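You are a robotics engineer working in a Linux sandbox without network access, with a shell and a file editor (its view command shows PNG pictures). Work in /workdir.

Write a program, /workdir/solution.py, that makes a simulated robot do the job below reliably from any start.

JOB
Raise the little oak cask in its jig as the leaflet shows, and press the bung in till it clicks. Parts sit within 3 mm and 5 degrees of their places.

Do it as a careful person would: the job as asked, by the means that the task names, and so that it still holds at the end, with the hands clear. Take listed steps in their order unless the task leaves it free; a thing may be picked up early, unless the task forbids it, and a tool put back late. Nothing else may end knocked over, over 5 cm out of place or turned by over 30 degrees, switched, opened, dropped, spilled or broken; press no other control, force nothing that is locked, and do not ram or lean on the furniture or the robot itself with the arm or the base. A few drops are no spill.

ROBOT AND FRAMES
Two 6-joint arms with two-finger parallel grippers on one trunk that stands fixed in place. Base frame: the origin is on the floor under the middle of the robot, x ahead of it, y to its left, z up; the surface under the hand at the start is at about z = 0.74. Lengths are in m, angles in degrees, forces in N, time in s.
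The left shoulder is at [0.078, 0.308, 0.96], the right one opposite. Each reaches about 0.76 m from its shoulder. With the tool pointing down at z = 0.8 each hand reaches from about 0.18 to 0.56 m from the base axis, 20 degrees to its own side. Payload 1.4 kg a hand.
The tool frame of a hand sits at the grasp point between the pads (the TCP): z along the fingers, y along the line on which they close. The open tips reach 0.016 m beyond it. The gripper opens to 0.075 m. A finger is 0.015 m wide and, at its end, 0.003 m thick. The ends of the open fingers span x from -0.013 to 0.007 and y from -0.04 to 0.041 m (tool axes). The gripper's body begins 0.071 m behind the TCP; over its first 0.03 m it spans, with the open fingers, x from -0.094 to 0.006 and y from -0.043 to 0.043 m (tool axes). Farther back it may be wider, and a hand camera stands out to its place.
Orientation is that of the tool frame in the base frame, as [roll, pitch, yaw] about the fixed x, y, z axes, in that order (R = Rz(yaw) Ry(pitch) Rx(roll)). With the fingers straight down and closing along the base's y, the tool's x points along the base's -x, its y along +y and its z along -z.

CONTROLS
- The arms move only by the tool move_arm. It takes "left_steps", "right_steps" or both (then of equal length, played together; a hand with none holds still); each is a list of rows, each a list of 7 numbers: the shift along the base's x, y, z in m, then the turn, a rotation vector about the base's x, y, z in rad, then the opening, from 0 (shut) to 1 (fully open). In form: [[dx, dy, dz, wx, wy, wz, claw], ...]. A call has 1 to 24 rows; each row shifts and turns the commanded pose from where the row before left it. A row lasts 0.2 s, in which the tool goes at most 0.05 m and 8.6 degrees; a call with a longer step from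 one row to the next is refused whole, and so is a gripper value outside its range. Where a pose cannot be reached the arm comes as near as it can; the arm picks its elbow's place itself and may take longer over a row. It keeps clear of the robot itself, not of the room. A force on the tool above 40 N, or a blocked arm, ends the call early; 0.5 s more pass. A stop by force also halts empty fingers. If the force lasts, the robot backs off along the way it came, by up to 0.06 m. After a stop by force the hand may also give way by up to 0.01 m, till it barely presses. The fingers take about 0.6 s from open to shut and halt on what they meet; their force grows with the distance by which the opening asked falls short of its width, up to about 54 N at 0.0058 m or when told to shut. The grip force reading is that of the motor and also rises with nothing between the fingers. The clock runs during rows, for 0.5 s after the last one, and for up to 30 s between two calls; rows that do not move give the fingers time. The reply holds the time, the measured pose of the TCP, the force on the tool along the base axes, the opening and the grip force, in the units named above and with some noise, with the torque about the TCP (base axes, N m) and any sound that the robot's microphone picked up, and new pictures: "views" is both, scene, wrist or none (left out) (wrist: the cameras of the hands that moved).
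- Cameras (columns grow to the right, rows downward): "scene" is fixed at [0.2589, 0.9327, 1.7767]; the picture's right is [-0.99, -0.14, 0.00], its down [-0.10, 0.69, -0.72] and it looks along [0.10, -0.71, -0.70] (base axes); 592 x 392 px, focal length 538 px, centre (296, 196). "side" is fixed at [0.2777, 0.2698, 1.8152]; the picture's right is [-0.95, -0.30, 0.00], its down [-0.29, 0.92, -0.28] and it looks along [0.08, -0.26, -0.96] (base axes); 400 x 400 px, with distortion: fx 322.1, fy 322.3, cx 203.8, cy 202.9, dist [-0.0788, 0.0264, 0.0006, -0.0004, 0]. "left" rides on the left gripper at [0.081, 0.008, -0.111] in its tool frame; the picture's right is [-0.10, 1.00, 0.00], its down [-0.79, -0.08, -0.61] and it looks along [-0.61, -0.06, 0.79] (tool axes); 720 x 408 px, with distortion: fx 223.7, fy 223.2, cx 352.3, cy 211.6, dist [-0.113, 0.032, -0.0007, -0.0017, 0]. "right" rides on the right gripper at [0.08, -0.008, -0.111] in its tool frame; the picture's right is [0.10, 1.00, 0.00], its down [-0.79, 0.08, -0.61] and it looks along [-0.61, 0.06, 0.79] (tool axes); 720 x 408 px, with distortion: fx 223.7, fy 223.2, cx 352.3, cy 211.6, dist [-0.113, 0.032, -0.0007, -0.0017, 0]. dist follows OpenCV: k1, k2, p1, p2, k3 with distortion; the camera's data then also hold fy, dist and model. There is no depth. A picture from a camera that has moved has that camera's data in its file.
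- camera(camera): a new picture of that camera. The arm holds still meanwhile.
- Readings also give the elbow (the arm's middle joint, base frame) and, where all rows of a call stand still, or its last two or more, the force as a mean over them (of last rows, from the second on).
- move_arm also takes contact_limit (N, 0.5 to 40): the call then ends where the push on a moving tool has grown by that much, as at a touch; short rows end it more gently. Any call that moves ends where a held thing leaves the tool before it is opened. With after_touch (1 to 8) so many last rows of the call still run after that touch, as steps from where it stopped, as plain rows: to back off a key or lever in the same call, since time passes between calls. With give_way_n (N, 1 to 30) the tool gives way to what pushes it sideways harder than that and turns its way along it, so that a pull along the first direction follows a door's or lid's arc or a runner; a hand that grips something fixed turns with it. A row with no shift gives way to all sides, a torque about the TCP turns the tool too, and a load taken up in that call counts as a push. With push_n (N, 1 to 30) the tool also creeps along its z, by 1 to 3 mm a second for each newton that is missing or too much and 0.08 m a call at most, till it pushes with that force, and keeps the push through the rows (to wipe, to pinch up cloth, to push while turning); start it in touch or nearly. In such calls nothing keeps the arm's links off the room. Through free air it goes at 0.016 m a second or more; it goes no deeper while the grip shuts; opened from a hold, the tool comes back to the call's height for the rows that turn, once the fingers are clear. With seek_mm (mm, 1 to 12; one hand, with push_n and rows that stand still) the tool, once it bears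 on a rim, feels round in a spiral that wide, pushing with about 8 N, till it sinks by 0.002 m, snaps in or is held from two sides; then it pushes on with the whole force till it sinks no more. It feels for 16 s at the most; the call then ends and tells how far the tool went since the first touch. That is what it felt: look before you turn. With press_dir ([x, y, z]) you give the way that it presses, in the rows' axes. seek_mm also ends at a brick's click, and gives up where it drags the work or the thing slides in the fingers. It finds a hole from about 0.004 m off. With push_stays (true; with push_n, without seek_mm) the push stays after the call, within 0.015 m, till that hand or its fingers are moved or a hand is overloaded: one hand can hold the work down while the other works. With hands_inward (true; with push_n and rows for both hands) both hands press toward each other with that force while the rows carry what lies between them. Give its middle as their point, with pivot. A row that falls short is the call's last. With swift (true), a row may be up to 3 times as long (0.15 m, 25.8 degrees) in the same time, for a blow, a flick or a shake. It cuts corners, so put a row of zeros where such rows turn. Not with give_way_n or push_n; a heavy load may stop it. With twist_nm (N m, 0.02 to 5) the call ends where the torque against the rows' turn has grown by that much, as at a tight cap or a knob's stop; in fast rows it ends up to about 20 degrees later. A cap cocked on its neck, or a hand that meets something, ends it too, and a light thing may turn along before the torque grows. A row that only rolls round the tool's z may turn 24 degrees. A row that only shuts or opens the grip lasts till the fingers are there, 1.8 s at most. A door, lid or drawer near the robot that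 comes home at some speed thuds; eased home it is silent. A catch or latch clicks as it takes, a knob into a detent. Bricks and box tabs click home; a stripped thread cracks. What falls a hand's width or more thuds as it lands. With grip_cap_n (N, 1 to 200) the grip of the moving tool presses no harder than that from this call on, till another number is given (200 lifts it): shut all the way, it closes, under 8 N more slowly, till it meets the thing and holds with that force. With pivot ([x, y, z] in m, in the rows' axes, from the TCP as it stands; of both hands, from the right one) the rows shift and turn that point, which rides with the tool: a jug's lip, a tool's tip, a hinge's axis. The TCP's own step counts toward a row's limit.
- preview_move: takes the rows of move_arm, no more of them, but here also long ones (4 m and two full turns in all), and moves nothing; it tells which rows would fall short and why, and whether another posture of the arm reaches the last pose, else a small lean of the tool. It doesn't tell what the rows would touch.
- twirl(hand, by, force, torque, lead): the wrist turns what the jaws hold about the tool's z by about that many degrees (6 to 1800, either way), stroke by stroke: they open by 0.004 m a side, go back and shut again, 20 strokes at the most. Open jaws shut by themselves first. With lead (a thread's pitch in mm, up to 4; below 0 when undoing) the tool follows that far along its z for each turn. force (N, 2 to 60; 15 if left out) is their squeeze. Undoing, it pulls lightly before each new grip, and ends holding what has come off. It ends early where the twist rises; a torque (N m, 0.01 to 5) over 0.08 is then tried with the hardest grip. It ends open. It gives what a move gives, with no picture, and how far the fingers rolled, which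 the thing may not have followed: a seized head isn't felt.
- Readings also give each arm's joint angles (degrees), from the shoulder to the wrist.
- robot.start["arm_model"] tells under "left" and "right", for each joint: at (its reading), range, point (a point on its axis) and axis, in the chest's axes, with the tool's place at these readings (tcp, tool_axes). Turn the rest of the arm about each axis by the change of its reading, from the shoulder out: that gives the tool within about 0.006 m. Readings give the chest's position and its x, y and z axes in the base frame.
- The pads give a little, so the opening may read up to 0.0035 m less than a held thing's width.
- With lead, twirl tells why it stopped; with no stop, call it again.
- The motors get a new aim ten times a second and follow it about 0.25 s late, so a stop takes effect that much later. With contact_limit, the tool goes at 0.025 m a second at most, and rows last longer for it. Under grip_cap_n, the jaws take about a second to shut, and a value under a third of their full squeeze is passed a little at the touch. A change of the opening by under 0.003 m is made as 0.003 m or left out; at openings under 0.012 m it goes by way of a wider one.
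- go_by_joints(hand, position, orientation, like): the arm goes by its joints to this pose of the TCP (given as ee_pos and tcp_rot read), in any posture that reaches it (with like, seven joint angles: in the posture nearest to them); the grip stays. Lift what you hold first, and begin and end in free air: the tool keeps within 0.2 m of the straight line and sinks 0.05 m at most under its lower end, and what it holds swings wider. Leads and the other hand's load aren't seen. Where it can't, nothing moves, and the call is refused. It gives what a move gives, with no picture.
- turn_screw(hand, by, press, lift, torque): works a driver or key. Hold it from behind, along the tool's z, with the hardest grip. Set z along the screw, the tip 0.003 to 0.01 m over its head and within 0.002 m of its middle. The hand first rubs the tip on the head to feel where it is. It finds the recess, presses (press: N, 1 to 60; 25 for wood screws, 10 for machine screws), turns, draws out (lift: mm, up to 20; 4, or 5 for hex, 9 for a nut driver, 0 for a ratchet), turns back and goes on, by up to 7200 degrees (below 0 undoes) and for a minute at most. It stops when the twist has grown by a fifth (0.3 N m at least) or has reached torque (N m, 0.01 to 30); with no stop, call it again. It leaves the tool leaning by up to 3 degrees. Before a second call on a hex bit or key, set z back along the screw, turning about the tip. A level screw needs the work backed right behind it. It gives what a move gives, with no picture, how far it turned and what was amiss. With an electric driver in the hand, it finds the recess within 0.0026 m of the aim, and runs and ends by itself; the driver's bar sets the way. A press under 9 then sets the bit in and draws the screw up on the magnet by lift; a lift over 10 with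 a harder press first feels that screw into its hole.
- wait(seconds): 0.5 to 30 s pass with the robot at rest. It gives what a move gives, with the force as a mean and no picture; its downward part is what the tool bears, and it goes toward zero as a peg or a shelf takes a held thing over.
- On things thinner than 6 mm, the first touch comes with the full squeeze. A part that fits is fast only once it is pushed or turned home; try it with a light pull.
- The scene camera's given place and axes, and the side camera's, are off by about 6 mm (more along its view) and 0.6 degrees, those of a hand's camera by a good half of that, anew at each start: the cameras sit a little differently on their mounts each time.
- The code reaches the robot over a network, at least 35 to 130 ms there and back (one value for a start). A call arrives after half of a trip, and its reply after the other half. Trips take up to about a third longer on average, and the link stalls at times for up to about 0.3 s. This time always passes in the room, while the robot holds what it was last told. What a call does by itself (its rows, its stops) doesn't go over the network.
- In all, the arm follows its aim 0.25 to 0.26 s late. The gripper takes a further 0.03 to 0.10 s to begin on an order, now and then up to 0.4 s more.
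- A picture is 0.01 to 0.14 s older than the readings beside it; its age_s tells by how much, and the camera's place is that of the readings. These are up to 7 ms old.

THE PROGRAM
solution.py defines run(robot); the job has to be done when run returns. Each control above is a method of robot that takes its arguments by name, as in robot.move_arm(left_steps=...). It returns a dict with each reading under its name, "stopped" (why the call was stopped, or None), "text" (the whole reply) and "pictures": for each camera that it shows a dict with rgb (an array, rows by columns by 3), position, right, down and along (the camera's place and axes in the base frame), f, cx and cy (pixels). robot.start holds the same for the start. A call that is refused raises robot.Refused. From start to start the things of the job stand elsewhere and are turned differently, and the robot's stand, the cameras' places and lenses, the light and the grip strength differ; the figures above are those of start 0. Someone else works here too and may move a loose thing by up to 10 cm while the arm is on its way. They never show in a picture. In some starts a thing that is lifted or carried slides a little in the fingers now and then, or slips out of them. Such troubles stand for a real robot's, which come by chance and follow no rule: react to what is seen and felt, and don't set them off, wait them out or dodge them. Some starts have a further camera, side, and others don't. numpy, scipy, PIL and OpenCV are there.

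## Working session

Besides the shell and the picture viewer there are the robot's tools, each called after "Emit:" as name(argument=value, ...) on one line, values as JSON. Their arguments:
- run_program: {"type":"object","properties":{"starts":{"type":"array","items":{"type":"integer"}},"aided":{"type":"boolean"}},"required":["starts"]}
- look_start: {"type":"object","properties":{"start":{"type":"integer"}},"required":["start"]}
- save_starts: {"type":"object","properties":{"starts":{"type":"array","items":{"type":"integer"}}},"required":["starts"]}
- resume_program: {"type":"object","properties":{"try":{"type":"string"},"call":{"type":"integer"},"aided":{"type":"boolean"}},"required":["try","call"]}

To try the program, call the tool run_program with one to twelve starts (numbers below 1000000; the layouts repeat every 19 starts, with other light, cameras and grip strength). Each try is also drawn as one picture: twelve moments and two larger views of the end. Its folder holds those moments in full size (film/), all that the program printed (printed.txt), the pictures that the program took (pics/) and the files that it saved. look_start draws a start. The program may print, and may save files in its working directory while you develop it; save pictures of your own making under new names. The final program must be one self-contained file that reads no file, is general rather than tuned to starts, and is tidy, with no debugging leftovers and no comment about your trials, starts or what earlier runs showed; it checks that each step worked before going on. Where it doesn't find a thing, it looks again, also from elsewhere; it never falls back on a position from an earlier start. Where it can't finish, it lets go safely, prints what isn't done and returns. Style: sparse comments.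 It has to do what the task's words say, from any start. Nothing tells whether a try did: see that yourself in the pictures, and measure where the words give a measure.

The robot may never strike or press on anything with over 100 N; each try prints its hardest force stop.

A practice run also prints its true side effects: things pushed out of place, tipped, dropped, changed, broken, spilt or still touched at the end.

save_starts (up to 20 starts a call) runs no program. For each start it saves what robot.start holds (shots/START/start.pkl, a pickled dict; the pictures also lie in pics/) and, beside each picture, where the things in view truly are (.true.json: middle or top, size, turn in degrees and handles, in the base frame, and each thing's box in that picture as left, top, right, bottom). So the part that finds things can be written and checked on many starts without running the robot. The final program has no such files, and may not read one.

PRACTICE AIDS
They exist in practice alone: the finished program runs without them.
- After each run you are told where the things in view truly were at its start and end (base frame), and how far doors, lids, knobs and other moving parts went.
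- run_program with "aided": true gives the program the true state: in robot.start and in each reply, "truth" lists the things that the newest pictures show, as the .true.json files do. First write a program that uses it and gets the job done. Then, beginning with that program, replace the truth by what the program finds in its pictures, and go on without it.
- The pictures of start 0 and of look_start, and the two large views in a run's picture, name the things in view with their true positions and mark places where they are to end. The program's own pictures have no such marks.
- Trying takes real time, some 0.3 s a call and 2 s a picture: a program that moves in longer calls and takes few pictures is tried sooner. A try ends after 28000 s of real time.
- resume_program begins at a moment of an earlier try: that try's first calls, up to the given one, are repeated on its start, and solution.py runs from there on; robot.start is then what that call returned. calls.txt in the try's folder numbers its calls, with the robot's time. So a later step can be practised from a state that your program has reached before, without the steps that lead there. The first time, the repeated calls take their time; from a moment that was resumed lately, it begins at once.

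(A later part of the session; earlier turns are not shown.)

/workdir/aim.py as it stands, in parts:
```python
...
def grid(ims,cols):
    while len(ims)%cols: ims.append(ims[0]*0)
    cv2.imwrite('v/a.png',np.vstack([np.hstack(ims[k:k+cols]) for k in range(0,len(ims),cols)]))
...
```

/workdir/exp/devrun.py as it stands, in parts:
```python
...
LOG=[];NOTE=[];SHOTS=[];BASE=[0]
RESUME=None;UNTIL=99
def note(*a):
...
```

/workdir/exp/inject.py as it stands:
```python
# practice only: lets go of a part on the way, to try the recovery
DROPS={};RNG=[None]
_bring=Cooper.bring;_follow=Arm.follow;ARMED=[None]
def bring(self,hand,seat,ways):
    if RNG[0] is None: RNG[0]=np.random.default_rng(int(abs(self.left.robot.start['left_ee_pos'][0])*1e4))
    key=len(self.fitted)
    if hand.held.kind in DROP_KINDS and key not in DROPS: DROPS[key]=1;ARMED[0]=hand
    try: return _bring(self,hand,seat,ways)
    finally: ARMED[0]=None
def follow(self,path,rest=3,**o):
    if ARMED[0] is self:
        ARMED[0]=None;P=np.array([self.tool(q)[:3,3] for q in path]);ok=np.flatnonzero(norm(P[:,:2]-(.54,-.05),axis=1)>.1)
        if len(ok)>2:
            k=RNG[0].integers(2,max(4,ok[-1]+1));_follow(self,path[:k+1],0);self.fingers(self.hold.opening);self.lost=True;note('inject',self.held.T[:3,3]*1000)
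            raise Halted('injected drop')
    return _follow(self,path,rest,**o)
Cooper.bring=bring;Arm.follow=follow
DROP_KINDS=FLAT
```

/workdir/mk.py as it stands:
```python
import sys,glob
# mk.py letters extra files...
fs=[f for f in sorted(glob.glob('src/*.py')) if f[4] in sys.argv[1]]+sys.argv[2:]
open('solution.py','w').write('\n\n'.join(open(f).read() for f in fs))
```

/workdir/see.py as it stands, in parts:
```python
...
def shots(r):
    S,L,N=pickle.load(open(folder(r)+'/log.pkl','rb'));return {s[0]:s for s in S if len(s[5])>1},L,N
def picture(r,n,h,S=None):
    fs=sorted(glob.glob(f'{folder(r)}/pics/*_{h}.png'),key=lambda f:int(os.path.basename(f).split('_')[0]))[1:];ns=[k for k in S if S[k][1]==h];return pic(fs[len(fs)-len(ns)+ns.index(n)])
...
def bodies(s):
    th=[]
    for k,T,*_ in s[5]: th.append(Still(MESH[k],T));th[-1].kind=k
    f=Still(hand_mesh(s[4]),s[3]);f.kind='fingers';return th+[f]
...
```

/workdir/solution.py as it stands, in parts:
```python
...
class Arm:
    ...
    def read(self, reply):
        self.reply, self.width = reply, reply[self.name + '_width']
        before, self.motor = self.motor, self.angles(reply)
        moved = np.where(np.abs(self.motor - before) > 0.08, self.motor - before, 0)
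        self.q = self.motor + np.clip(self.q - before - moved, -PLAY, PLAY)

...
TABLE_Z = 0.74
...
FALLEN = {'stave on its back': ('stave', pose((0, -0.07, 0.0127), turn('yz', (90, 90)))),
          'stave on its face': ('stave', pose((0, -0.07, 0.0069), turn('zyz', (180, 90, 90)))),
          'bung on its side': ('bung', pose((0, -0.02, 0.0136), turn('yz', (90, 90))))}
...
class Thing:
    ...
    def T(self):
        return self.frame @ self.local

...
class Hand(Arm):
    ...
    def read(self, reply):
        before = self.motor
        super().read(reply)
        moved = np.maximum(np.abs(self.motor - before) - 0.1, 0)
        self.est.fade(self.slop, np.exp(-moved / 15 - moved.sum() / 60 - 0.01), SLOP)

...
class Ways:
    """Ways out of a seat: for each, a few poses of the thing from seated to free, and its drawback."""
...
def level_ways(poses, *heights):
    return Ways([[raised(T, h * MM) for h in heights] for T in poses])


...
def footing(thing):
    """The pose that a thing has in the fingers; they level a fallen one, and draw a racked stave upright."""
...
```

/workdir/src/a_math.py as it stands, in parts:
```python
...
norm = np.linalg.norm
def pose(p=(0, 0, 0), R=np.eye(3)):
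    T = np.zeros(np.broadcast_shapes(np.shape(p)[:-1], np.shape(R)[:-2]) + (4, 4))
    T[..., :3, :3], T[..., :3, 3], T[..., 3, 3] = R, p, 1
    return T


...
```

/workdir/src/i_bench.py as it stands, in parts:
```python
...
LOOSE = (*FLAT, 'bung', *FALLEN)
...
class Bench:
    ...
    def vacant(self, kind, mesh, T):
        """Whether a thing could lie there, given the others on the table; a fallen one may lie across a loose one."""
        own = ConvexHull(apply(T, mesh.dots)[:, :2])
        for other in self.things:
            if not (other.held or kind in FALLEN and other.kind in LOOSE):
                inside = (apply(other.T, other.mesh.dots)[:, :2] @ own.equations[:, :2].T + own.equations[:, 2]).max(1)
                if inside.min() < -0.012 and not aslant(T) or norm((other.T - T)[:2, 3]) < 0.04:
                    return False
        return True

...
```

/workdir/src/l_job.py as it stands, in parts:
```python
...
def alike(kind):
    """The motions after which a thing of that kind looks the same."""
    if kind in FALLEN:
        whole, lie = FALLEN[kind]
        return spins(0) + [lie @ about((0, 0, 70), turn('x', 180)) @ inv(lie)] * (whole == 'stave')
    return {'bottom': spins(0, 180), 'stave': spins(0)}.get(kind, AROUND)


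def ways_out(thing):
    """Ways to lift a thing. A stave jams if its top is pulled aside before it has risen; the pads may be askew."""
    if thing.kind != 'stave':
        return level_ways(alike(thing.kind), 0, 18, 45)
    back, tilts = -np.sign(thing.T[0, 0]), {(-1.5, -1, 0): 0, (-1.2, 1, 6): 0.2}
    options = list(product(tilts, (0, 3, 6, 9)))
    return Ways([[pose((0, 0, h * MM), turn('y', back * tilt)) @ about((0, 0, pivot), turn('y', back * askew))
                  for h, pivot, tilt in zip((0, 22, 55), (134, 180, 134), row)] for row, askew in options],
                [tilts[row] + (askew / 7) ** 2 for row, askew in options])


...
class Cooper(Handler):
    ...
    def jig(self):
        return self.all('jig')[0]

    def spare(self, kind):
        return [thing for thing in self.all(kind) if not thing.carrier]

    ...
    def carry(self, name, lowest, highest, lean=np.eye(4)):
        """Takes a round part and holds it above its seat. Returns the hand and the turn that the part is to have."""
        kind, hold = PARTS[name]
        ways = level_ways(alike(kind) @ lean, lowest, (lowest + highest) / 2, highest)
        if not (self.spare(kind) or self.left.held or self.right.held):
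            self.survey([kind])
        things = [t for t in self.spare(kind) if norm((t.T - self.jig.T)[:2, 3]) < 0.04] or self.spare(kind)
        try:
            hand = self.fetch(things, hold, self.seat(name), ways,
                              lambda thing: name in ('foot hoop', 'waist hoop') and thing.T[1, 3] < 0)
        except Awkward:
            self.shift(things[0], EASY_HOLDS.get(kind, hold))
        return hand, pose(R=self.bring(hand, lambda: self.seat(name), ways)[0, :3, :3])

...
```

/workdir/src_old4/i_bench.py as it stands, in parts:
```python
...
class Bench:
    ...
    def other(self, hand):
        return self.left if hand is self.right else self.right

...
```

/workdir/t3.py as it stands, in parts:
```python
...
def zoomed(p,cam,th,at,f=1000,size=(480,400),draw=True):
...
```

```bash
cd /workdir; export OMP_NUM_THREADS=1; for s in 2 100; do grep -A32 "STEP 1 " runs/039_start$s/notes.txt | grep -v "stair\|held\| way " | cut -c1-190; echo; done; grep -A12 "inject" runs/039_start10/notes.txt | cut -c1-200; python3 - <<'E'
from see import *
ims=[]
for r,n in('039_start2',62),('039_start100',52),('039_start10',46):
    S,L,N=shots(r);n=[m[0] for m in N if m[1]=='candidates' and m[2] and m[0]>[k[0] for k in N if k[1]=='inject'][0]][0];s=S[n];p=picture(r,n,s[1],S)
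    ims.append(zoomed(p,s[2],bodies(s),np.array([.46,-.03,.75]),520,draw=False))
grid(ims,3)
E
```

```text
26 STEP 1 ('foot hoop',) 16
26 plan 0.01384 right small hoop [384.6 145.6] lean 25 [  0.   0. 150.]
36 grip small hoop [ 1.3 -0.   1.2 -0.   0.5  0. ] 0.0014
41 dropped small hoop [384.1 148.1 788.9] [383.4 145.8 740.1]
44 candidates ['0.90 hoop 376 150 0', '0.65 hoop 372 145 0', '0.66 hoop 373 146 0']
44 plan 0.01383 right small hoop [376.6 150. ] lean 25 [  0.   0. 150.]
53 grip small hoop [ 0.2 -0.  -0.9 -0.   0.1  0. ] 0.0016
58 inject [437.6 -21.8 882.2]
58 setback injected drop
60 dropped small hoop [437.6 -21.6 881.6] [376.4 149.9 740.1]
63 candidates ['0.79 ttom 382 9 -7']
63 candidates ['0.70 hoop 464 -17 0', '0.73 hoop 464 -17 0', '0.66 hoop 465 -19 0']
63 plan 1.014 right small hoop [ 374.3 -411.2] lean 25 [ 0.  0. 80.]
74 grip small hoop [-0.8 -0.   0.6  0.  -0.5 -0. ] 0.0009
110 regained small hoop 0.3515 0.8682 [-2.4 -2.1  9.   3.6  7.7  0.2]
110 let go small hoop 0.8682 279 [ 1.3  1.6  9.  -0.7 -8.5  0.3]
112 examined foot hoop 0.7547 307 [-1.5 -0.9  8.5] 8.196
112 touch right 0.01114 20
115 regained small hoop 0.5544 0.8779 [-0.6 -0.1  1.4 -0.1  1.8  0.1]
119 regained small hoop 0.3411 0.9053 [ 0.3 -0.6  4.2 -0.5 -3.1 -0.6]
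124 regained small hoop 0.4566 0.883 [-1.8  0.1 -1.6  0.9  4.9 -0.4]
128 examined foot hoop 0.8207 304 [-1.8 -1.2  8.7] 8.634
128 touch right 0.001106 20

46 STEP 1 ('foot hoop',) 35
46 plan 0.01478 right small hoop [413.8 135.3] lean 25 [  0.   0. 140.]
65 grip small hoop [-0.6  0.  -0.7 -0.   0.1  0. ] 0.0011
70 inject [435.8 -34.3 876.3]
70 setback injected drop
72 dropped small hoop [435.8 -34.1 876. ] [413.5 135.4 740.2]
75 candidates ['0.55 head 363 -113 0', '0.58 head 363 -113 0']
75 candidates ['0.54 hoop 469 -136 0', '0.41 hoop 472 -133 3', '0.55 hoop 470 -137 0']
75 plan 1.015 right small hoop [ 371.  -391.1] lean 25 [ 0.  0. 80.]
84 grip small hoop [-1.1  0.  -0.2 -0.  -0.2 -0. ] 0.0014
123 let go small hoop 0.9037 271 [-0.7  0.7  0.1 -0.1  0.   0. ]
123 STEP 2 ('bottom',) 56
123 plan 0.0223 right bottom [391.5  16.7] lean 25 [0. 0. 0.]
132 grip bottom [-0.6 -0.  -0.5  0.   0.1  0. ] 0.0648
137 inject [431.5 -10.5 809.3]
137 setback injected drop
139 dropped bottom [432.   -9.9 810.1] [391.7  15.2 740. ]
142 candidates ['0.29 head 578 155 0', '0.51 head 363 -110 0', '0.33 head 578 155 0']
142 candidates ['0.81 ttom 424 -8 -15', '0.85 ttom 424 -10 -18', '0.83 ttom 423 -11 -19']
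142 plan 0.03482 right bottom [423.4  -9.7] lean 25 [0. 0. 0.]
151 grip bottom [-0.5 -0.   0.1  0.   0.2 -0. ] 0.0632

63 inject [421.4  63.8 828.7]
63 setback injected drop
65 dropped small hoop [421.6  63.7 828.6] [386.6 140.  740.2]
68 candidates []
70 candidates ['0.12 hoop 334 -93 0']
72 candidates ['0.17 hoop 323 -92 0']
75 candidates []
77 candidates []
79 candidates ['0.17 hoop 466 -312 -3']
81 candidates []
83 candidates []
85 candidates []
88 candidates []
90 candidates []
```

View /workdir/v/a.png

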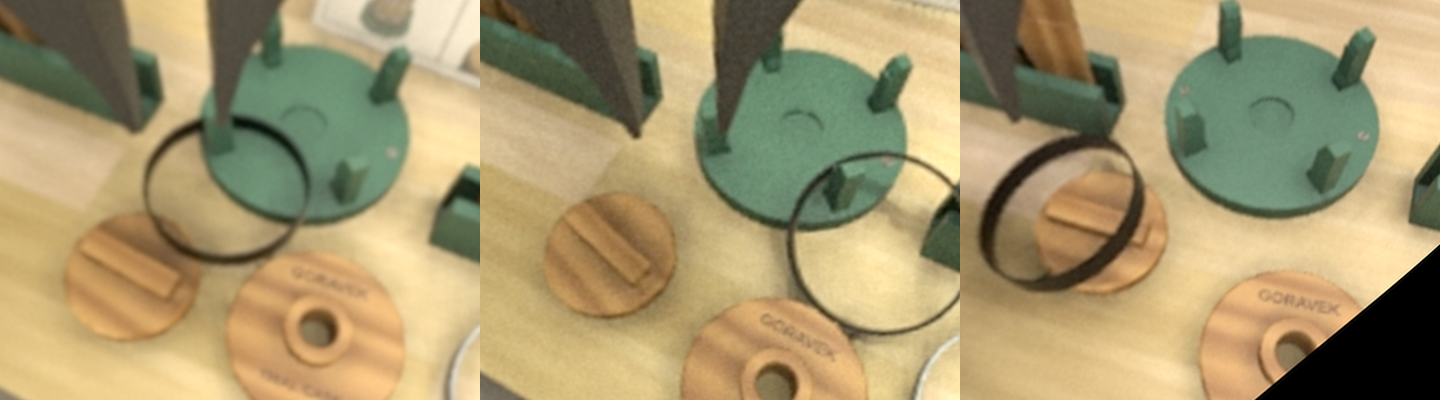

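```bash
cd /workdir; export OMP_NUM_THREADS=1; cat > sub.py <<'E'
def sub(p,*pairs):
    s=open(p).read()
    for a,b in pairs:
        assert s.count(a)==1,(p,a);s=s.replace(a,b)
    open(p,'w').write(s)
E
python3 - <<'E'
from sub import sub
sub('src/i_bench.py',
("""given the others on the table; a fallen one may lie across a loose one.""","""given the others on the table; a lost one may lie across another."""),
("""            if not (other.held or kind in FALLEN and other.kind in LOOSE):
""","""            nested = kind == self.lost and ('hoop' in kind) != ('hoop' in other.kind)
            if not (other.held or (nested or kind in FALLEN) and other.kind in LOOSE):
"""))
sub('src/l_job.py',
("""def ways_out(thing):""","""def perched(thing):
    return thing.T[2, 3] > TABLE_Z + 0.004


def ways_out(thing):"""),
("""        return level_ways(alike(thing.kind), 0, 18, 45)
""","""        up, over_posts = footing(thing)[2, :3], perched(thing) * (TABLE_Z + 0.072 - thing.T[2, 3])
        return Ways([[pose(up * h) @ T for h in (0, 0.018, max(0.045, over_posts))] for T in alike(thing.kind)])
"""),
("[t for t in self.spare(kind) if norm((t.T - self.jig.T)[:2, 3]) < 0.04] or self.spare(kind)","[thing for thing in self.spare(kind) if perched(thing)] or self.spare(kind)"))
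E
python3 mk.py abcdefghijklmnopq exp/devrun.py exp/inject.py; sed -i "s/UNTIL=99/UNTIL=4/" solution.py; python3 -c "import ast;ast.parse(open('solution.py').read())"; grep -n "def raised" -A3 src/a_math.py
```

```text
49:def raised(T, dz):
50-    return pose((0, 0, dz)) @ T
51-
52-
```

Emit:
run_program(starts=[2,10,100,13,15,16,19,20], aided=true)

```text
start 2: the program ran to its end; ended at 494 s after 258 calls; force stops 0; side effects: none; picture: runs/040_start2/film.png
truly, at the start (base frame, m): small hoop middle [0.39, 0.142, 0.748], turned -85.0 degrees; large hoop middle [0.413, -0.252, 0.747], turned -96.0 degrees; large hoop middle [0.384, 0.313, 0.747], turned -79.0 degrees; small hoop middle [0.378, -0.415, 0.748], turned -97.0 degrees; cask bottom middle [0.378, 0.025, 0.757], turned -89.0 degrees; oak stave middle [0.508, 0.092, 0.818], turned -90.0 degrees; oak stave middle [0.508, 0.148, 0.818], turned -90.0 degrees; oak stave middle [0.508, 0.204, 0.818], turned -90.0 degrees; oak stave middle [0.508, 0.26, 0.818], turned -90.0 degrees; oak stave middle [0.508, 0.316, 0.818], turned -90.0 degrees; oak stave middle [0.508, -0.192, 0.818], turned -90.0 degrees; oak stave middle [0.508, -0.248, 0.818], turned -90.0 degrees; oak stave middle [0.508, -0.304, 0.818], turned -90.0 degrees; oak stave middle [0.508, -0.36, 0.818], turned -90.0 degrees; cask head middle [0.399, -0.112, 0.754], turned -85.0 degrees; bung middle [0.487, -0.412, 0.754], turned -103.0 degrees
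truly, at the end (base frame, m): small hoop middle [0.54, -0.05, 0.764], turned -145.0 degrees; large hoop middle [0.413, -0.252, 0.747], turned -96.0 degrees; large hoop middle [0.541, -0.05, 0.799], turned -141.0 degrees; small hoop middle [0.378, -0.415, 0.748], turned -97.0 degrees; cask bottom middle [0.541, -0.051, 0.769], turned -88.0 degrees; oak stave middle [0.508, 0.092, 0.818], turned -90.0 degrees; oak stave middle [0.508, 0.148, 0.818], turned -90.0 degrees; oak stave middle [0.508, 0.204, 0.818], turned -90.0 degrees; oak stave middle [0.508, 0.26, 0.818], turned -90.0 degrees; oak stave middle [0.508, 0.316, 0.818], turned -90.0 degrees; oak stave middle [0.508, -0.192, 0.818], turned -90.0 degrees; oak stave middle [0.508, -0.248, 0.818], turned -90.0 degrees; oak stave middle [0.508, -0.304, 0.818], turned -90.0 degrees; oak stave middle [0.508, -0.36, 0.818], turned -90.0 degrees; cask head middle [0.398, -0.113, 0.754], turned -85.0 degrees; bung middle [0.487, -0.412, 0.754], turned -103.0 degrees
Setback with the foot hoop: injected drop.
Setback with the bottom: injected drop.
Setback with the bottom: the fingers do not get to their place.
Setback with the waist hoop: injected drop.

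start 10: the program ran to its end; ended at 461 s after 226 calls; force stops 0; side effects: none; picture: runs/040_start10/film.png
truly, at the start (base frame, m): small hoop middle [0.386, 0.148, 0.748], turned -88.0 degrees; large hoop middle [0.378, -0.252, 0.747], turned -90.0 degrees; large hoop middle [0.406, 0.324, 0.747], turned -78.0 degrees; small hoop middle [0.402, -0.388, 0.748], turned -89.0 degrees; cask bottom middle [0.418, 0.031, 0.757], turned -90.0 degrees; oak stave middle [0.508, 0.092, 0.818], turned -90.0 degrees; oak stave middle [0.508, 0.148, 0.818], turned -90.0 degrees; oak stave middle [0.508, 0.204, 0.818], turned -90.0 degrees; oak stave middle [0.508, 0.26, 0.818], turned -90.0 degrees; oak stave middle [0.508, 0.316, 0.818], turned -90.0 degrees; oak stave middle [0.508, -0.192, 0.818], turned -90.0 degrees; oak stave middle [0.508, -0.248, 0.818], turned -90.0 degrees; oak stave middle [0.508, -0.304, 0.818], turned -90.0 degrees; oak stave middle [0.508, -0.36, 0.818], turned -90.0 degrees; cask head middle [0.377, -0.104, 0.754], turned -84.0 degrees; bung middle [0.521, -0.416, 0.754], turned -96.0 degrees
truly, at the end (base frame, m): small hoop middle [0.54, -0.05, 0.764], turned -59.0 degrees; large hoop middle [0.378, -0.252, 0.747], turned -90.0 degrees; large hoop middle [0.541, -0.049, 0.799], turned -150.0 degrees; small hoop middle [0.402, -0.388, 0.748], turned -89.0 degrees; cask bottom middle [0.54, -0.051, 0.769], turned -90.0 degrees; oak stave middle [0.508, 0.092, 0.818], turned -90.0 degrees; oak stave middle [0.508, 0.148, 0.818], turned -90.0 degrees; oak stave middle [0.508, 0.204, 0.818], turned -90.0 degrees; oak stave middle [0.508, 0.26, 0.818], turned -90.0 degrees; oak stave middle [0.508,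 0.316, 0.818], turned -90.0 degrees; oak stave middle [0.508, -0.192, 0.818], turned -90.0 degrees; oak stave middle [0.508, -0.248, 0.818], turned -90.0 degrees; oak stave middle [0.508, -0.304, 0.818], turned -90.0 degrees; oak stave middle [0.508, -0.36, 0.818], turned -90.0 degrees; cask head middle [0.377, -0.104, 0.754], turned -84.0 degrees; bung middle [0.521, -0.416, 0.754], turned -96.0 degrees
Setback with the foot hoop: stopped in row 5 (right hand): the held thing left the tool; the commanded pose is now the measured one.
Setback with the bottom: injected drop.
Setback with the waist hoop: injected drop.

start 100: the program ran to its end; ended at 377 s after 187 calls; force stops 0; side effects: none; picture: runs/040_start100/film.png
truly, at the start (base frame, m): small hoop middle [0.415, 0.14, 0.748], turned -97.0 degrees; large hoop middle [0.408, -0.242, 0.747], turned -90.0 degrees; large hoop middle [0.381, 0.295, 0.747], turned -98.0 degrees; small hoop middle [0.376, -0.389, 0.748], turned -92.0 degrees; cask bottom middle [0.393, 0.021, 0.757], turned -87.0 degrees; oak stave middle [0.508, 0.092, 0.818], turned -90.0 degrees; oak stave middle [0.508, 0.148, 0.818], turned -90.0 degrees; oak stave middle [0.508, 0.204, 0.818], turned -90.0 degrees; oak stave middle [0.508, 0.26, 0.818], turned -90.0 degrees; oak stave middle [0.508, 0.316, 0.818], turned -90.0 degrees; oak stave middle [0.508, -0.192, 0.818], turned -90.0 degrees; oak stave middle [0.508, -0.248, 0.818], turned -90.0 degrees; oak stave middle [0.508, -0.304, 0.818], turned -90.0 degrees; oak stave middle [0.508, -0.36, 0.818], turned -90.0 degrees; cask head middle [0.369, -0.108, 0.754], turned -90.0 degrees; bung middle [0.481, -0.413, 0.754], turned -107.0 degrees
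truly, at the end (base frame, m): small hoop middle [0.541, -0.05, 0.764], turned 70.0 degrees; large hoop middle [0.408, -0.242, 0.747], turned -90.0 degrees; large hoop middle [0.541, -0.049, 0.799], turned 179.0 degrees; small hoop middle [0.376, -0.389, 0.748], turned -92.0 degrees; cask bottom middle [0.541, -0.05, 0.769], turned -90.0 degrees; oak stave middle [0.508, 0.092, 0.818], turned -90.0 degrees; oak stave middle [0.508, 0.148, 0.818], turned -90.0 degrees; oak stave middle [0.508, 0.204, 0.818], turned -90.0 degrees; oak stave middle [0.508, 0.26, 0.818], turned -90.0 degrees; oak stave middle [0.508, 0.316, 0.818], turned -90.0 degrees; oak stave middle [0.508, -0.192, 0.818], turned -90.0 degrees; oak stave middle [0.508, -0.248, 0.818], turned -90.0 degrees; oak stave middle [0.508, -0.304, 0.818], turned -90.0 degrees; oak stave middle [0.508, -0.36, 0.818], turned -90.0 degrees; cask head middle [0.365, -0.11, 0.754], turned -91.0 degrees; bung middle [0.481, -0.413, 0.754], turned -107.0 degrees
Setback with the foot hoop: injected drop.
Setback with the bottom: injected drop.
Setback with the waist hoop: injected drop.

start 13: the program ran to its end; ended at 485 s after 230 calls; force stops 0; side effects: none; picture: runs/040_start13/film.png
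truly, at the start (base frame, m): small hoop middle [0.393, 0.171, 0.748], turned -95.0 degrees; large hoop middle [0.406, -0.252, 0.747], turned -97.0 degrees; large hoop middle [0.388, 0.315, 0.747], turned -79.0 degrees; small hoop middle [0.411, -0.451, 0.748], turned -111.0 degrees; cask bottom middle [0.424, 0.036, 0.757], turned -115.0 degrees; oak stave middle [0.508, 0.092, 0.818], turned -90.0 degrees; oak stave middle [0.508, 0.148, 0.818], turned -90.0 degrees; oak stave middle [0.508, 0.204, 0.818], turned -90.0 degrees; oak stave middle [0.508, 0.26, 0.818], turned -90.0 degrees; oak stave middle [0.508, 0.316, 0.818], turned -90.0 degrees; oak stave middle [0.508, -0.192, 0.818], turned -90.0 degrees; oak stave middle [0.508, -0.248, 0.818], turned -90.0 degrees; oak stave middle [0.508, -0.304, 0.818], turned -90.0 degrees; oak stave middle [0.508, -0.36, 0.818], turned -90.0 degrees; cask head middle [0.378, -0.108, 0.754], turned -84.0 degrees; bung middle [0.541, -0.464, 0.754], turned -92.0 degrees
truly, at the end (base frame, m): small hoop middle [0.541, -0.05, 0.764], turned -94.0 degrees; large hoop middle [0.406, -0.252, 0.747], turned -97.0 degrees; large hoop middle [0.542, -0.05, 0.799], turned -126.0 degrees; small hoop middle [0.411, -0.451, 0.748], turned -111.0 degrees; cask bottom middle [0.541, -0.05, 0.769], turned -90.0 degrees; oak stave middle [0.508, 0.092, 0.818], turned -90.0 degrees; oak stave middle [0.508, 0.148, 0.818], turned -90.0 degrees; oak stave middle [0.508, 0.204, 0.818], turned -90.0 degrees; oak stave middle [0.508, 0.26, 0.818], turned -90.0 degrees; oak stave middle [0.508, 0.316, 0.818], turned -90.0 degrees; oak stave middle [0.508, -0.192, 0.818], turned -90.0 degrees; oak stave middle [0.508, -0.248, 0.818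], turned -90.0 degrees; oak stave middle [0.508, -0.304, 0.818], turned -90.0 degrees; oak stave middle [0.508, -0.36, 0.818], turned -90.0 degrees; cask head middle [0.378, -0.108, 0.754], turned -84.0 degrees; bung middle [0.541, -0.464, 0.754], turned -92.0 degrees
Setback with the foot hoop: injected drop.
Setback with the bottom: injected drop.
Setback with the waist hoop: injected drop.

start 15: the program ran to its end; ended at 481 s after 234 calls; force stops 0; side effects: none; picture: runs/040_start15/film.png
truly, at the start (base frame, m): small hoop middle [0.368, 0.131, 0.748], turned -90.0 degrees; large hoop middle [0.398, -0.25, 0.747], turned -90.0 degrees; large hoop middle [0.401, 0.293, 0.747], turned -93.0 degrees; small hoop middle [0.406, -0.427, 0.748], turned -81.0 degrees; cask bottom middle [0.433, 0.012, 0.757], turned -94.0 degrees; oak stave middle [0.508, 0.092, 0.818], turned -90.0 degrees; oak stave middle [0.508, 0.148, 0.818], turned -90.0 degrees; oak stave middle [0.508, 0.204, 0.818], turned -90.0 degrees; oak stave middle [0.508, 0.26, 0.818], turned -90.0 degrees; oak stave middle [0.508, 0.316, 0.818], turned -90.0 degrees; oak stave middle [0.508, -0.192, 0.818], turned -90.0 degrees; oak stave middle [0.508, -0.248, 0.818], turned -90.0 degrees; oak stave middle [0.508, -0.304, 0.818], turned -90.0 degrees; oak stave middle [0.508, -0.36, 0.818], turned -90.0 degrees; cask head middle [0.409, -0.113, 0.754], turned -100.0 degrees; bung middle [0.534, -0.457, 0.754], turned -91.0 degrees
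truly, at the end (base frame, m): small hoop middle [0.541, -0.05, 0.764], turned -87.0 degrees; large hoop middle [0.398, -0.25, 0.747], turned -90.0 degrees; large hoop middle [0.541, -0.049, 0.799], turned -162.0 degrees; small hoop middle [0.406, -0.427, 0.748], turned -81.0 degrees; cask bottom middle [0.541, -0.051, 0.769], turned -89.0 degrees; oak stave middle [0.508, 0.092, 0.818], turned -90.0 degrees; oak stave middle [0.508, 0.148, 0.818], turned -90.0 degrees; oak stave middle [0.508, 0.204, 0.818], turned -90.0 degrees; oak stave middle [0.508, 0.26, 0.818], turned -90.0 degrees; oak stave middle [0.508, 0.316, 0.818], turned -90.0 degrees; oak stave middle [0.508, -0.192, 0.818], turned -90.0 degrees; oak stave middle [0.508, -0.248, 0.818], turned -90.0 degrees; oak stave middle [0.508, -0.304, 0.818], turned -90.0 degrees; oak stave middle [0.508, -0.36, 0.818], turned -90.0 degrees; cask head middle [0.409, -0.114, 0.754], turned -100.0 degrees; bung middle [0.534, -0.457, 0.754], turned -91.0 degrees
Setback with the foot hoop: injected drop.
Setback with the bottom: injected drop.
Setback with the waist hoop: injected drop.

start 16: the program ran to its end; ended at 441 s after 206 calls; force stops 0; side effects: none; picture: runs/040_start16/film.png
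truly, at the start (base frame, m): small hoop middle [0.407, 0.151, 0.748], turned -81.0 degrees; large hoop middle [0.415, -0.249, 0.747], turned -87.0 degrees; large hoop middle [0.401, 0.306, 0.747], turned -82.0 degrees; small hoop middle [0.386, -0.4, 0.748], turned -110.0 degrees; cask bottom middle [0.419, 0.018, 0.757], turned -95.0 degrees; oak stave middle [0.508, 0.092, 0.818], turned -90.0 degrees; oak stave middle [0.508, 0.148, 0.818], turned -90.0 degrees; oak stave middle [0.508, 0.204, 0.818], turned -90.0 degrees; oak stave middle [0.508, 0.26, 0.818], turned -90.0 degrees; oak stave middle [0.508, 0.316, 0.818], turned -90.0 degrees; oak stave middle [0.508, -0.192, 0.818], turned -90.0 degrees; oak stave middle [0.508, -0.248, 0.818], turned -90.0 degrees; oak stave middle [0.508, -0.304, 0.818], turned -90.0 degrees; oak stave middle [0.508, -0.36, 0.818], turned -90.0 degrees; cask head middle [0.414, -0.105, 0.754], turned -78.0 degrees; bung middle [0.502, -0.473, 0.754], turned -112.0 degrees
truly, at the end (base frame, m): small hoop middle [0.54, -0.05, 0.764], turned -95.0 degrees; large hoop middle [0.415, -0.249, 0.747], turned -87.0 degrees; large hoop middle [0.541, -0.049, 0.799], turned 13.0 degrees; small hoop middle [0.386, -0.4, 0.748], turned -110.0 degrees; cask bottom middle [0.541, -0.05, 0.769], turned -92.0 degrees; oak stave middle [0.508, 0.092, 0.818], turned -90.0 degrees; oak stave middle [0.508, 0.148, 0.818], turned -90.0 degrees; oak stave middle [0.508, 0.204, 0.818], turned -90.0 degrees; oak stave middle [0.508, 0.26, 0.818], turned -90.0 degrees; oak stave middle [0.508, 0.316, 0.818], turned -90.0 degrees; oak stave middle [0.508, -0.192, 0.818], turned -90.0 degrees; oak stave middle [0.508, -0.248, 0.818], turned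 -90.0 degrees; oak stave middle [0.508, -0.304, 0.818], turned -90.0 degrees; oak stave middle [0.508, -0.36, 0.818], turned -90.0 degrees; cask head middle [0.414, -0.105, 0.754], turned -78.0 degrees; bung middle [0.502, -0.473, 0.754], turned -112.0 degrees
Setback with the foot hoop: injected drop.
Setback with the bottom: stopped in row 5 (right hand): the held thing left the tool; the commanded pose is now the measured one.
Setback with the waist hoop: injected drop.

start 19: the program ran to its end; ended at 586 s after 267 calls; force stops 0; side effects: none; picture: runs/040_start19/film.png
truly, at the start (base frame, m): small hoop middle [0.384, 0.156, 0.748], turned -76.0 degrees; large hoop middle [0.415, -0.259, 0.747], turned -96.0 degrees; large hoop middle [0.423, 0.306, 0.747], turned -89.0 degrees; small hoop middle [0.386, -0.436, 0.748], turned -91.0 degrees; cask bottom middle [0.376, 0.026, 0.757], turned -98.0 degrees; oak stave middle [0.508, 0.092, 0.818], turned -90.0 degrees; oak stave middle [0.508, 0.148, 0.818], turned -90.0 degrees; oak stave middle [0.508, 0.204, 0.818], turned -90.0 degrees; oak stave middle [0.508, 0.26, 0.818], turned -90.0 degrees; oak stave middle [0.508, 0.316, 0.818], turned -90.0 degrees; oak stave middle [0.508, -0.192, 0.818], turned -90.0 degrees; oak stave middle [0.508, -0.248, 0.818], turned -90.0 degrees; oak stave middle [0.508, -0.304, 0.818], turned -90.0 degrees; oak stave middle [0.508, -0.36, 0.818], turned -90.0 degrees; cask head middle [0.413, -0.118, 0.754], turned -84.0 degrees; bung middle [0.482, -0.475, 0.754], turned -58.0 degrees
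truly, at the end (base frame, m): small hoop middle [0.541, -0.051, 0.764], turned -111.0 degrees; large hoop middle [0.415, -0.259, 0.747], turned -96.0 degrees; large hoop middle [0.541, -0.049, 0.799], turned -138.0 degrees; small hoop middle [0.386, -0.436, 0.748], turned -91.0 degrees; cask bottom middle [0.541, -0.05, 0.769], turned -89.0 degrees; oak stave middle [0.508, 0.092, 0.818], turned -90.0 degrees; oak stave middle [0.508, 0.148, 0.818], turned -90.0 degrees; oak stave middle [0.508, 0.204, 0.818], turned -90.0 degrees; oak stave middle [0.508, 0.26, 0.818], turned -90.0 degrees; oak stave middle [0.508, 0.316, 0.818], turned -90.0 degrees; oak stave middle [0.508, -0.192, 0.818], turned -90.0 degrees; oak stave middle [0.508, -0.248, 0.818], turned -90.0 degrees; oak stave middle [0.508, -0.304, 0.818], turned -90.0 degrees; oak stave middle [0.508, -0.36, 0.818], turned -90.0 degrees; cask head middle [0.413, -0.118, 0.754], turned -84.0 degrees; bung middle [0.482, -0.475, 0.754], turned -58.0 degrees
Setback with the foot hoop: injected drop.
Setback with the bottom: injected drop.
Setback with the waist hoop: injected drop.
Setback with the waist hoop: stopped in row 6 (right hand): the held thing left the tool; the commanded pose is now the measured one.

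start 20: the program ran to its end; ended at 459 s after 233 calls; force stops 0; side effects: none; picture: runs/040_start20/film.png
truly, at the start (base frame, m): small hoop middle [0.401, 0.142, 0.748], turned -89.0 degrees; large hoop middle [0.409, -0.262, 0.747], turned -91.0 degrees; large hoop middle [0.391, 0.283, 0.747], turned -88.0 degrees; small hoop middle [0.412, -0.411, 0.748], turned -88.0 degrees; cask bottom middle [0.419, 0.017, 0.757], turned -98.0 degrees; oak stave middle [0.508, 0.092, 0.818], turned -90.0 degrees; oak stave middle [0.508, 0.148, 0.818], turned -90.0 degrees; oak stave middle [0.508, 0.204, 0.818], turned -90.0 degrees; oak stave middle [0.508, 0.26, 0.818], turned -90.0 degrees; oak stave middle [0.508, 0.316, 0.818], turned -90.0 degrees; oak stave middle [0.508, -0.192, 0.818], turned -90.0 degrees; oak stave middle [0.508, -0.248, 0.818], turned -90.0 degrees; oak stave middle [0.508, -0.304, 0.818], turned -90.0 degrees; oak stave middle [0.508, -0.36, 0.818], turned -90.0 degrees; cask head middle [0.377, -0.11, 0.754], turned -78.0 degrees; bung middle [0.509, -0.461, 0.754], turned -101.0 degrees
truly, at the end (base frame, m): small hoop middle [0.541, -0.05, 0.764], turned -33.0 degrees; large hoop middle [0.541, -0.049, 0.799], turned -30.0 degrees; large hoop middle [0.391, 0.283, 0.747], turned -88.0 degrees; small hoop middle [0.412, -0.411, 0.748], turned -88.0 degrees; cask bottom middle [0.54, -0.05, 0.769], turned 89.0 degrees; oak stave middle [0.508, 0.092, 0.818], turned -90.0 degrees; oak stave middle [0.508, 0.148, 0.818], turned -90.0 degrees; oak stave middle [0.508, 0.204, 0.818], turned -90.0 degrees; oak stave middle [0.508, 0.26, 0.818], turned -90.0 degrees; oak stave middle [0.508, 0.316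, 0.818], turned -90.0 degrees; oak stave middle [0.508, -0.192, 0.818], turned -90.0 degrees; oak stave middle [0.508, -0.248, 0.818], turned -90.0 degrees; oak stave middle [0.508, -0.304, 0.818], turned -90.0 degrees; oak stave middle [0.508, -0.36, 0.818], turned -90.0 degrees; cask head middle [0.376, -0.112, 0.754], turned -79.0 degrees; bung middle [0.509, -0.461, 0.754], turned -101.0 degrees
Setback with the foot hoop: injected drop.
Setback with the foot hoop: the fingers do not get to their place.
Setback with the bottom: injected drop.
Setback with the waist hoop: stopped in row 8 (right hand): the held thing left the tool; the commanded pose is now the measured one.
```

```bash
cd /workdir && ls && ls src exp && wc -l src/*.py && cat go.sh && cat mk.py && cat final.py
```

```text
aim.py
aims.py
ba.py
ba0.py
ba1.pkl
ba1.py
ba2.pkl
ba2.py
bah.pkl
bah.py
base.py
bias.py
c1.txt
c2.txt
cal2.py
cal_1.pkl
cal_12.pkl
cal_14.pkl
cal_2.pkl
cal_3.pkl
cal_9.pkl
calib.py
calib0.py
colour.pkl
d2.py
d3.py
d4.py
d5.py
d6.py
d7.pkl
d7.py
d8.py
dev.py
dyn.pkl
dyn.py
exp
fake.py
final.py
fit.py
fit1.py
fit2.py
fit3.py
geo.py
go.sh
lib.py
mk.py
mon.sh
mon.txt
mont.py
pics
plot.py
poses.pkl
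press.py
rect.py
ring.py
runs
see.py
shots
shots.py
showv.py
slips.py
solution.py
src
src_old1
src_old10
src_old11
src_old12
src_old13
src_old2
src_old3
src_old4
src_old5
src_old6
src_old7
src_old8
src_old9
start0
sub.py
t1.py
t10.py
t11.py
t12.py
t13.py
t14.py
t15.py
t16.pkl
t16.py
t17.py
t18.py
t19.py
t2.py
t20.py
t21.py
t22.pkl
t22.py
t23.py
t24.py
t25.py
t26.py
t27.py
t28.py
t29.py
t3.py
t30.py
t31.py
t32.py
t33.py
t34.py
t35.py
t36.py
t37.py
t38.py
t39.py
t4.py
t40.py
t41.py
t42.py
t43.py
t44.py
t45.py
t46.py
t47.py
t48.py
t49.py
t5.py
t50.py
t51.py
t52.py
t53.py
t54.py
t55.py
t6.py
t7.py
t8.py
t9.py
tapstat.py
tr.py
v
v3.pkl
vis.py
world.py
z2.py
zoom.py
zv.py
exp:
askew.py
bung.py
devrun.py
e1.py
e2.py
e3.py
e4.py
geo.py
inject.py
log.py
show.py
weak.py

src:
a_math.py
b_chain.py
c_arm.py
d_mesh.py
e_kit.py
f_track.py
g_hand.py
h_room.py
i_bench.py
j_move.py
k_grip.py
l_job.py
z_run.py
    72 src/a_math.py
    67 src/b_chain.py
   141 src/c_arm.py
   237 src/d_mesh.py
    80 src/e_kit.py
   195 src/f_track.py
   117 src/g_hand.py
    52 src/h_room.py
   164 src/i_bench.py
   149 src/j_move.py
   180 src/k_grip.py
   599 src/l_job.py
    10 src/z_run.py
  2063 total
#!/bin/bash
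# go.sh [UNTIL] [run step]
python3 mk.py abcdefghijklmnopq exp/devrun.py
[ -n "$1" ] && sed -i "s/UNTIL=99/UNTIL=$1/" solution.py
[ -n "$2" ] && sed -i "s/RESUME=None/RESUME=('$2',$3)/" solution.py && grep "STEP $3\b" runs/$2/notes.txt
python3 -c "import ast;ast.parse(open('solution.py').read())"
import sys,glob
# mk.py letters extra files...
fs=[f for f in sorted(glob.glob('src/*.py')) if f[4] in sys.argv[1]]+sys.argv[2:]
open('solution.py','w').write('\n\n'.join(open(f).read() for f in fs))
# builds the final solution.py: no notes
import ast,glob,sys
src='\n\n'.join(open(f).read() for f in sorted(glob.glob('src/*.py')))
lines=src.split('\n');drop=set()
def dev(n):
    return isinstance(n,ast.Expr) and isinstance(n.value,ast.Call) and ast.unparse(n.value.func) in('note','self.leans') or isinstance(n,ast.FunctionDef) and n.name=='leans'
for node in ast.walk(ast.parse(src)):
    for field in('body','orelse'):
        b=getattr(node,field,None)
        if isinstance(b,list):
            for n in b:
                if dev(n): drop|=set(range(n.lineno-1,n.end_lineno+isinstance(n,ast.FunctionDef)))
            if b and all(map(dev,b)) and not dev(node):
                assert field=='orelse',b[0].lineno
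                drop.add(b[0].lineno-2)
out='\n'.join(l for i,l in enumerate(lines) if i not in drop)
ast.parse(out);assert 'note(' not in out
open(sys.argv[1] if sys.argv[1:] else 'solution.py','w').write(out)
print(len(out.split('\n')),'lines; longest',max(map(len,out.split('\n'))))
```

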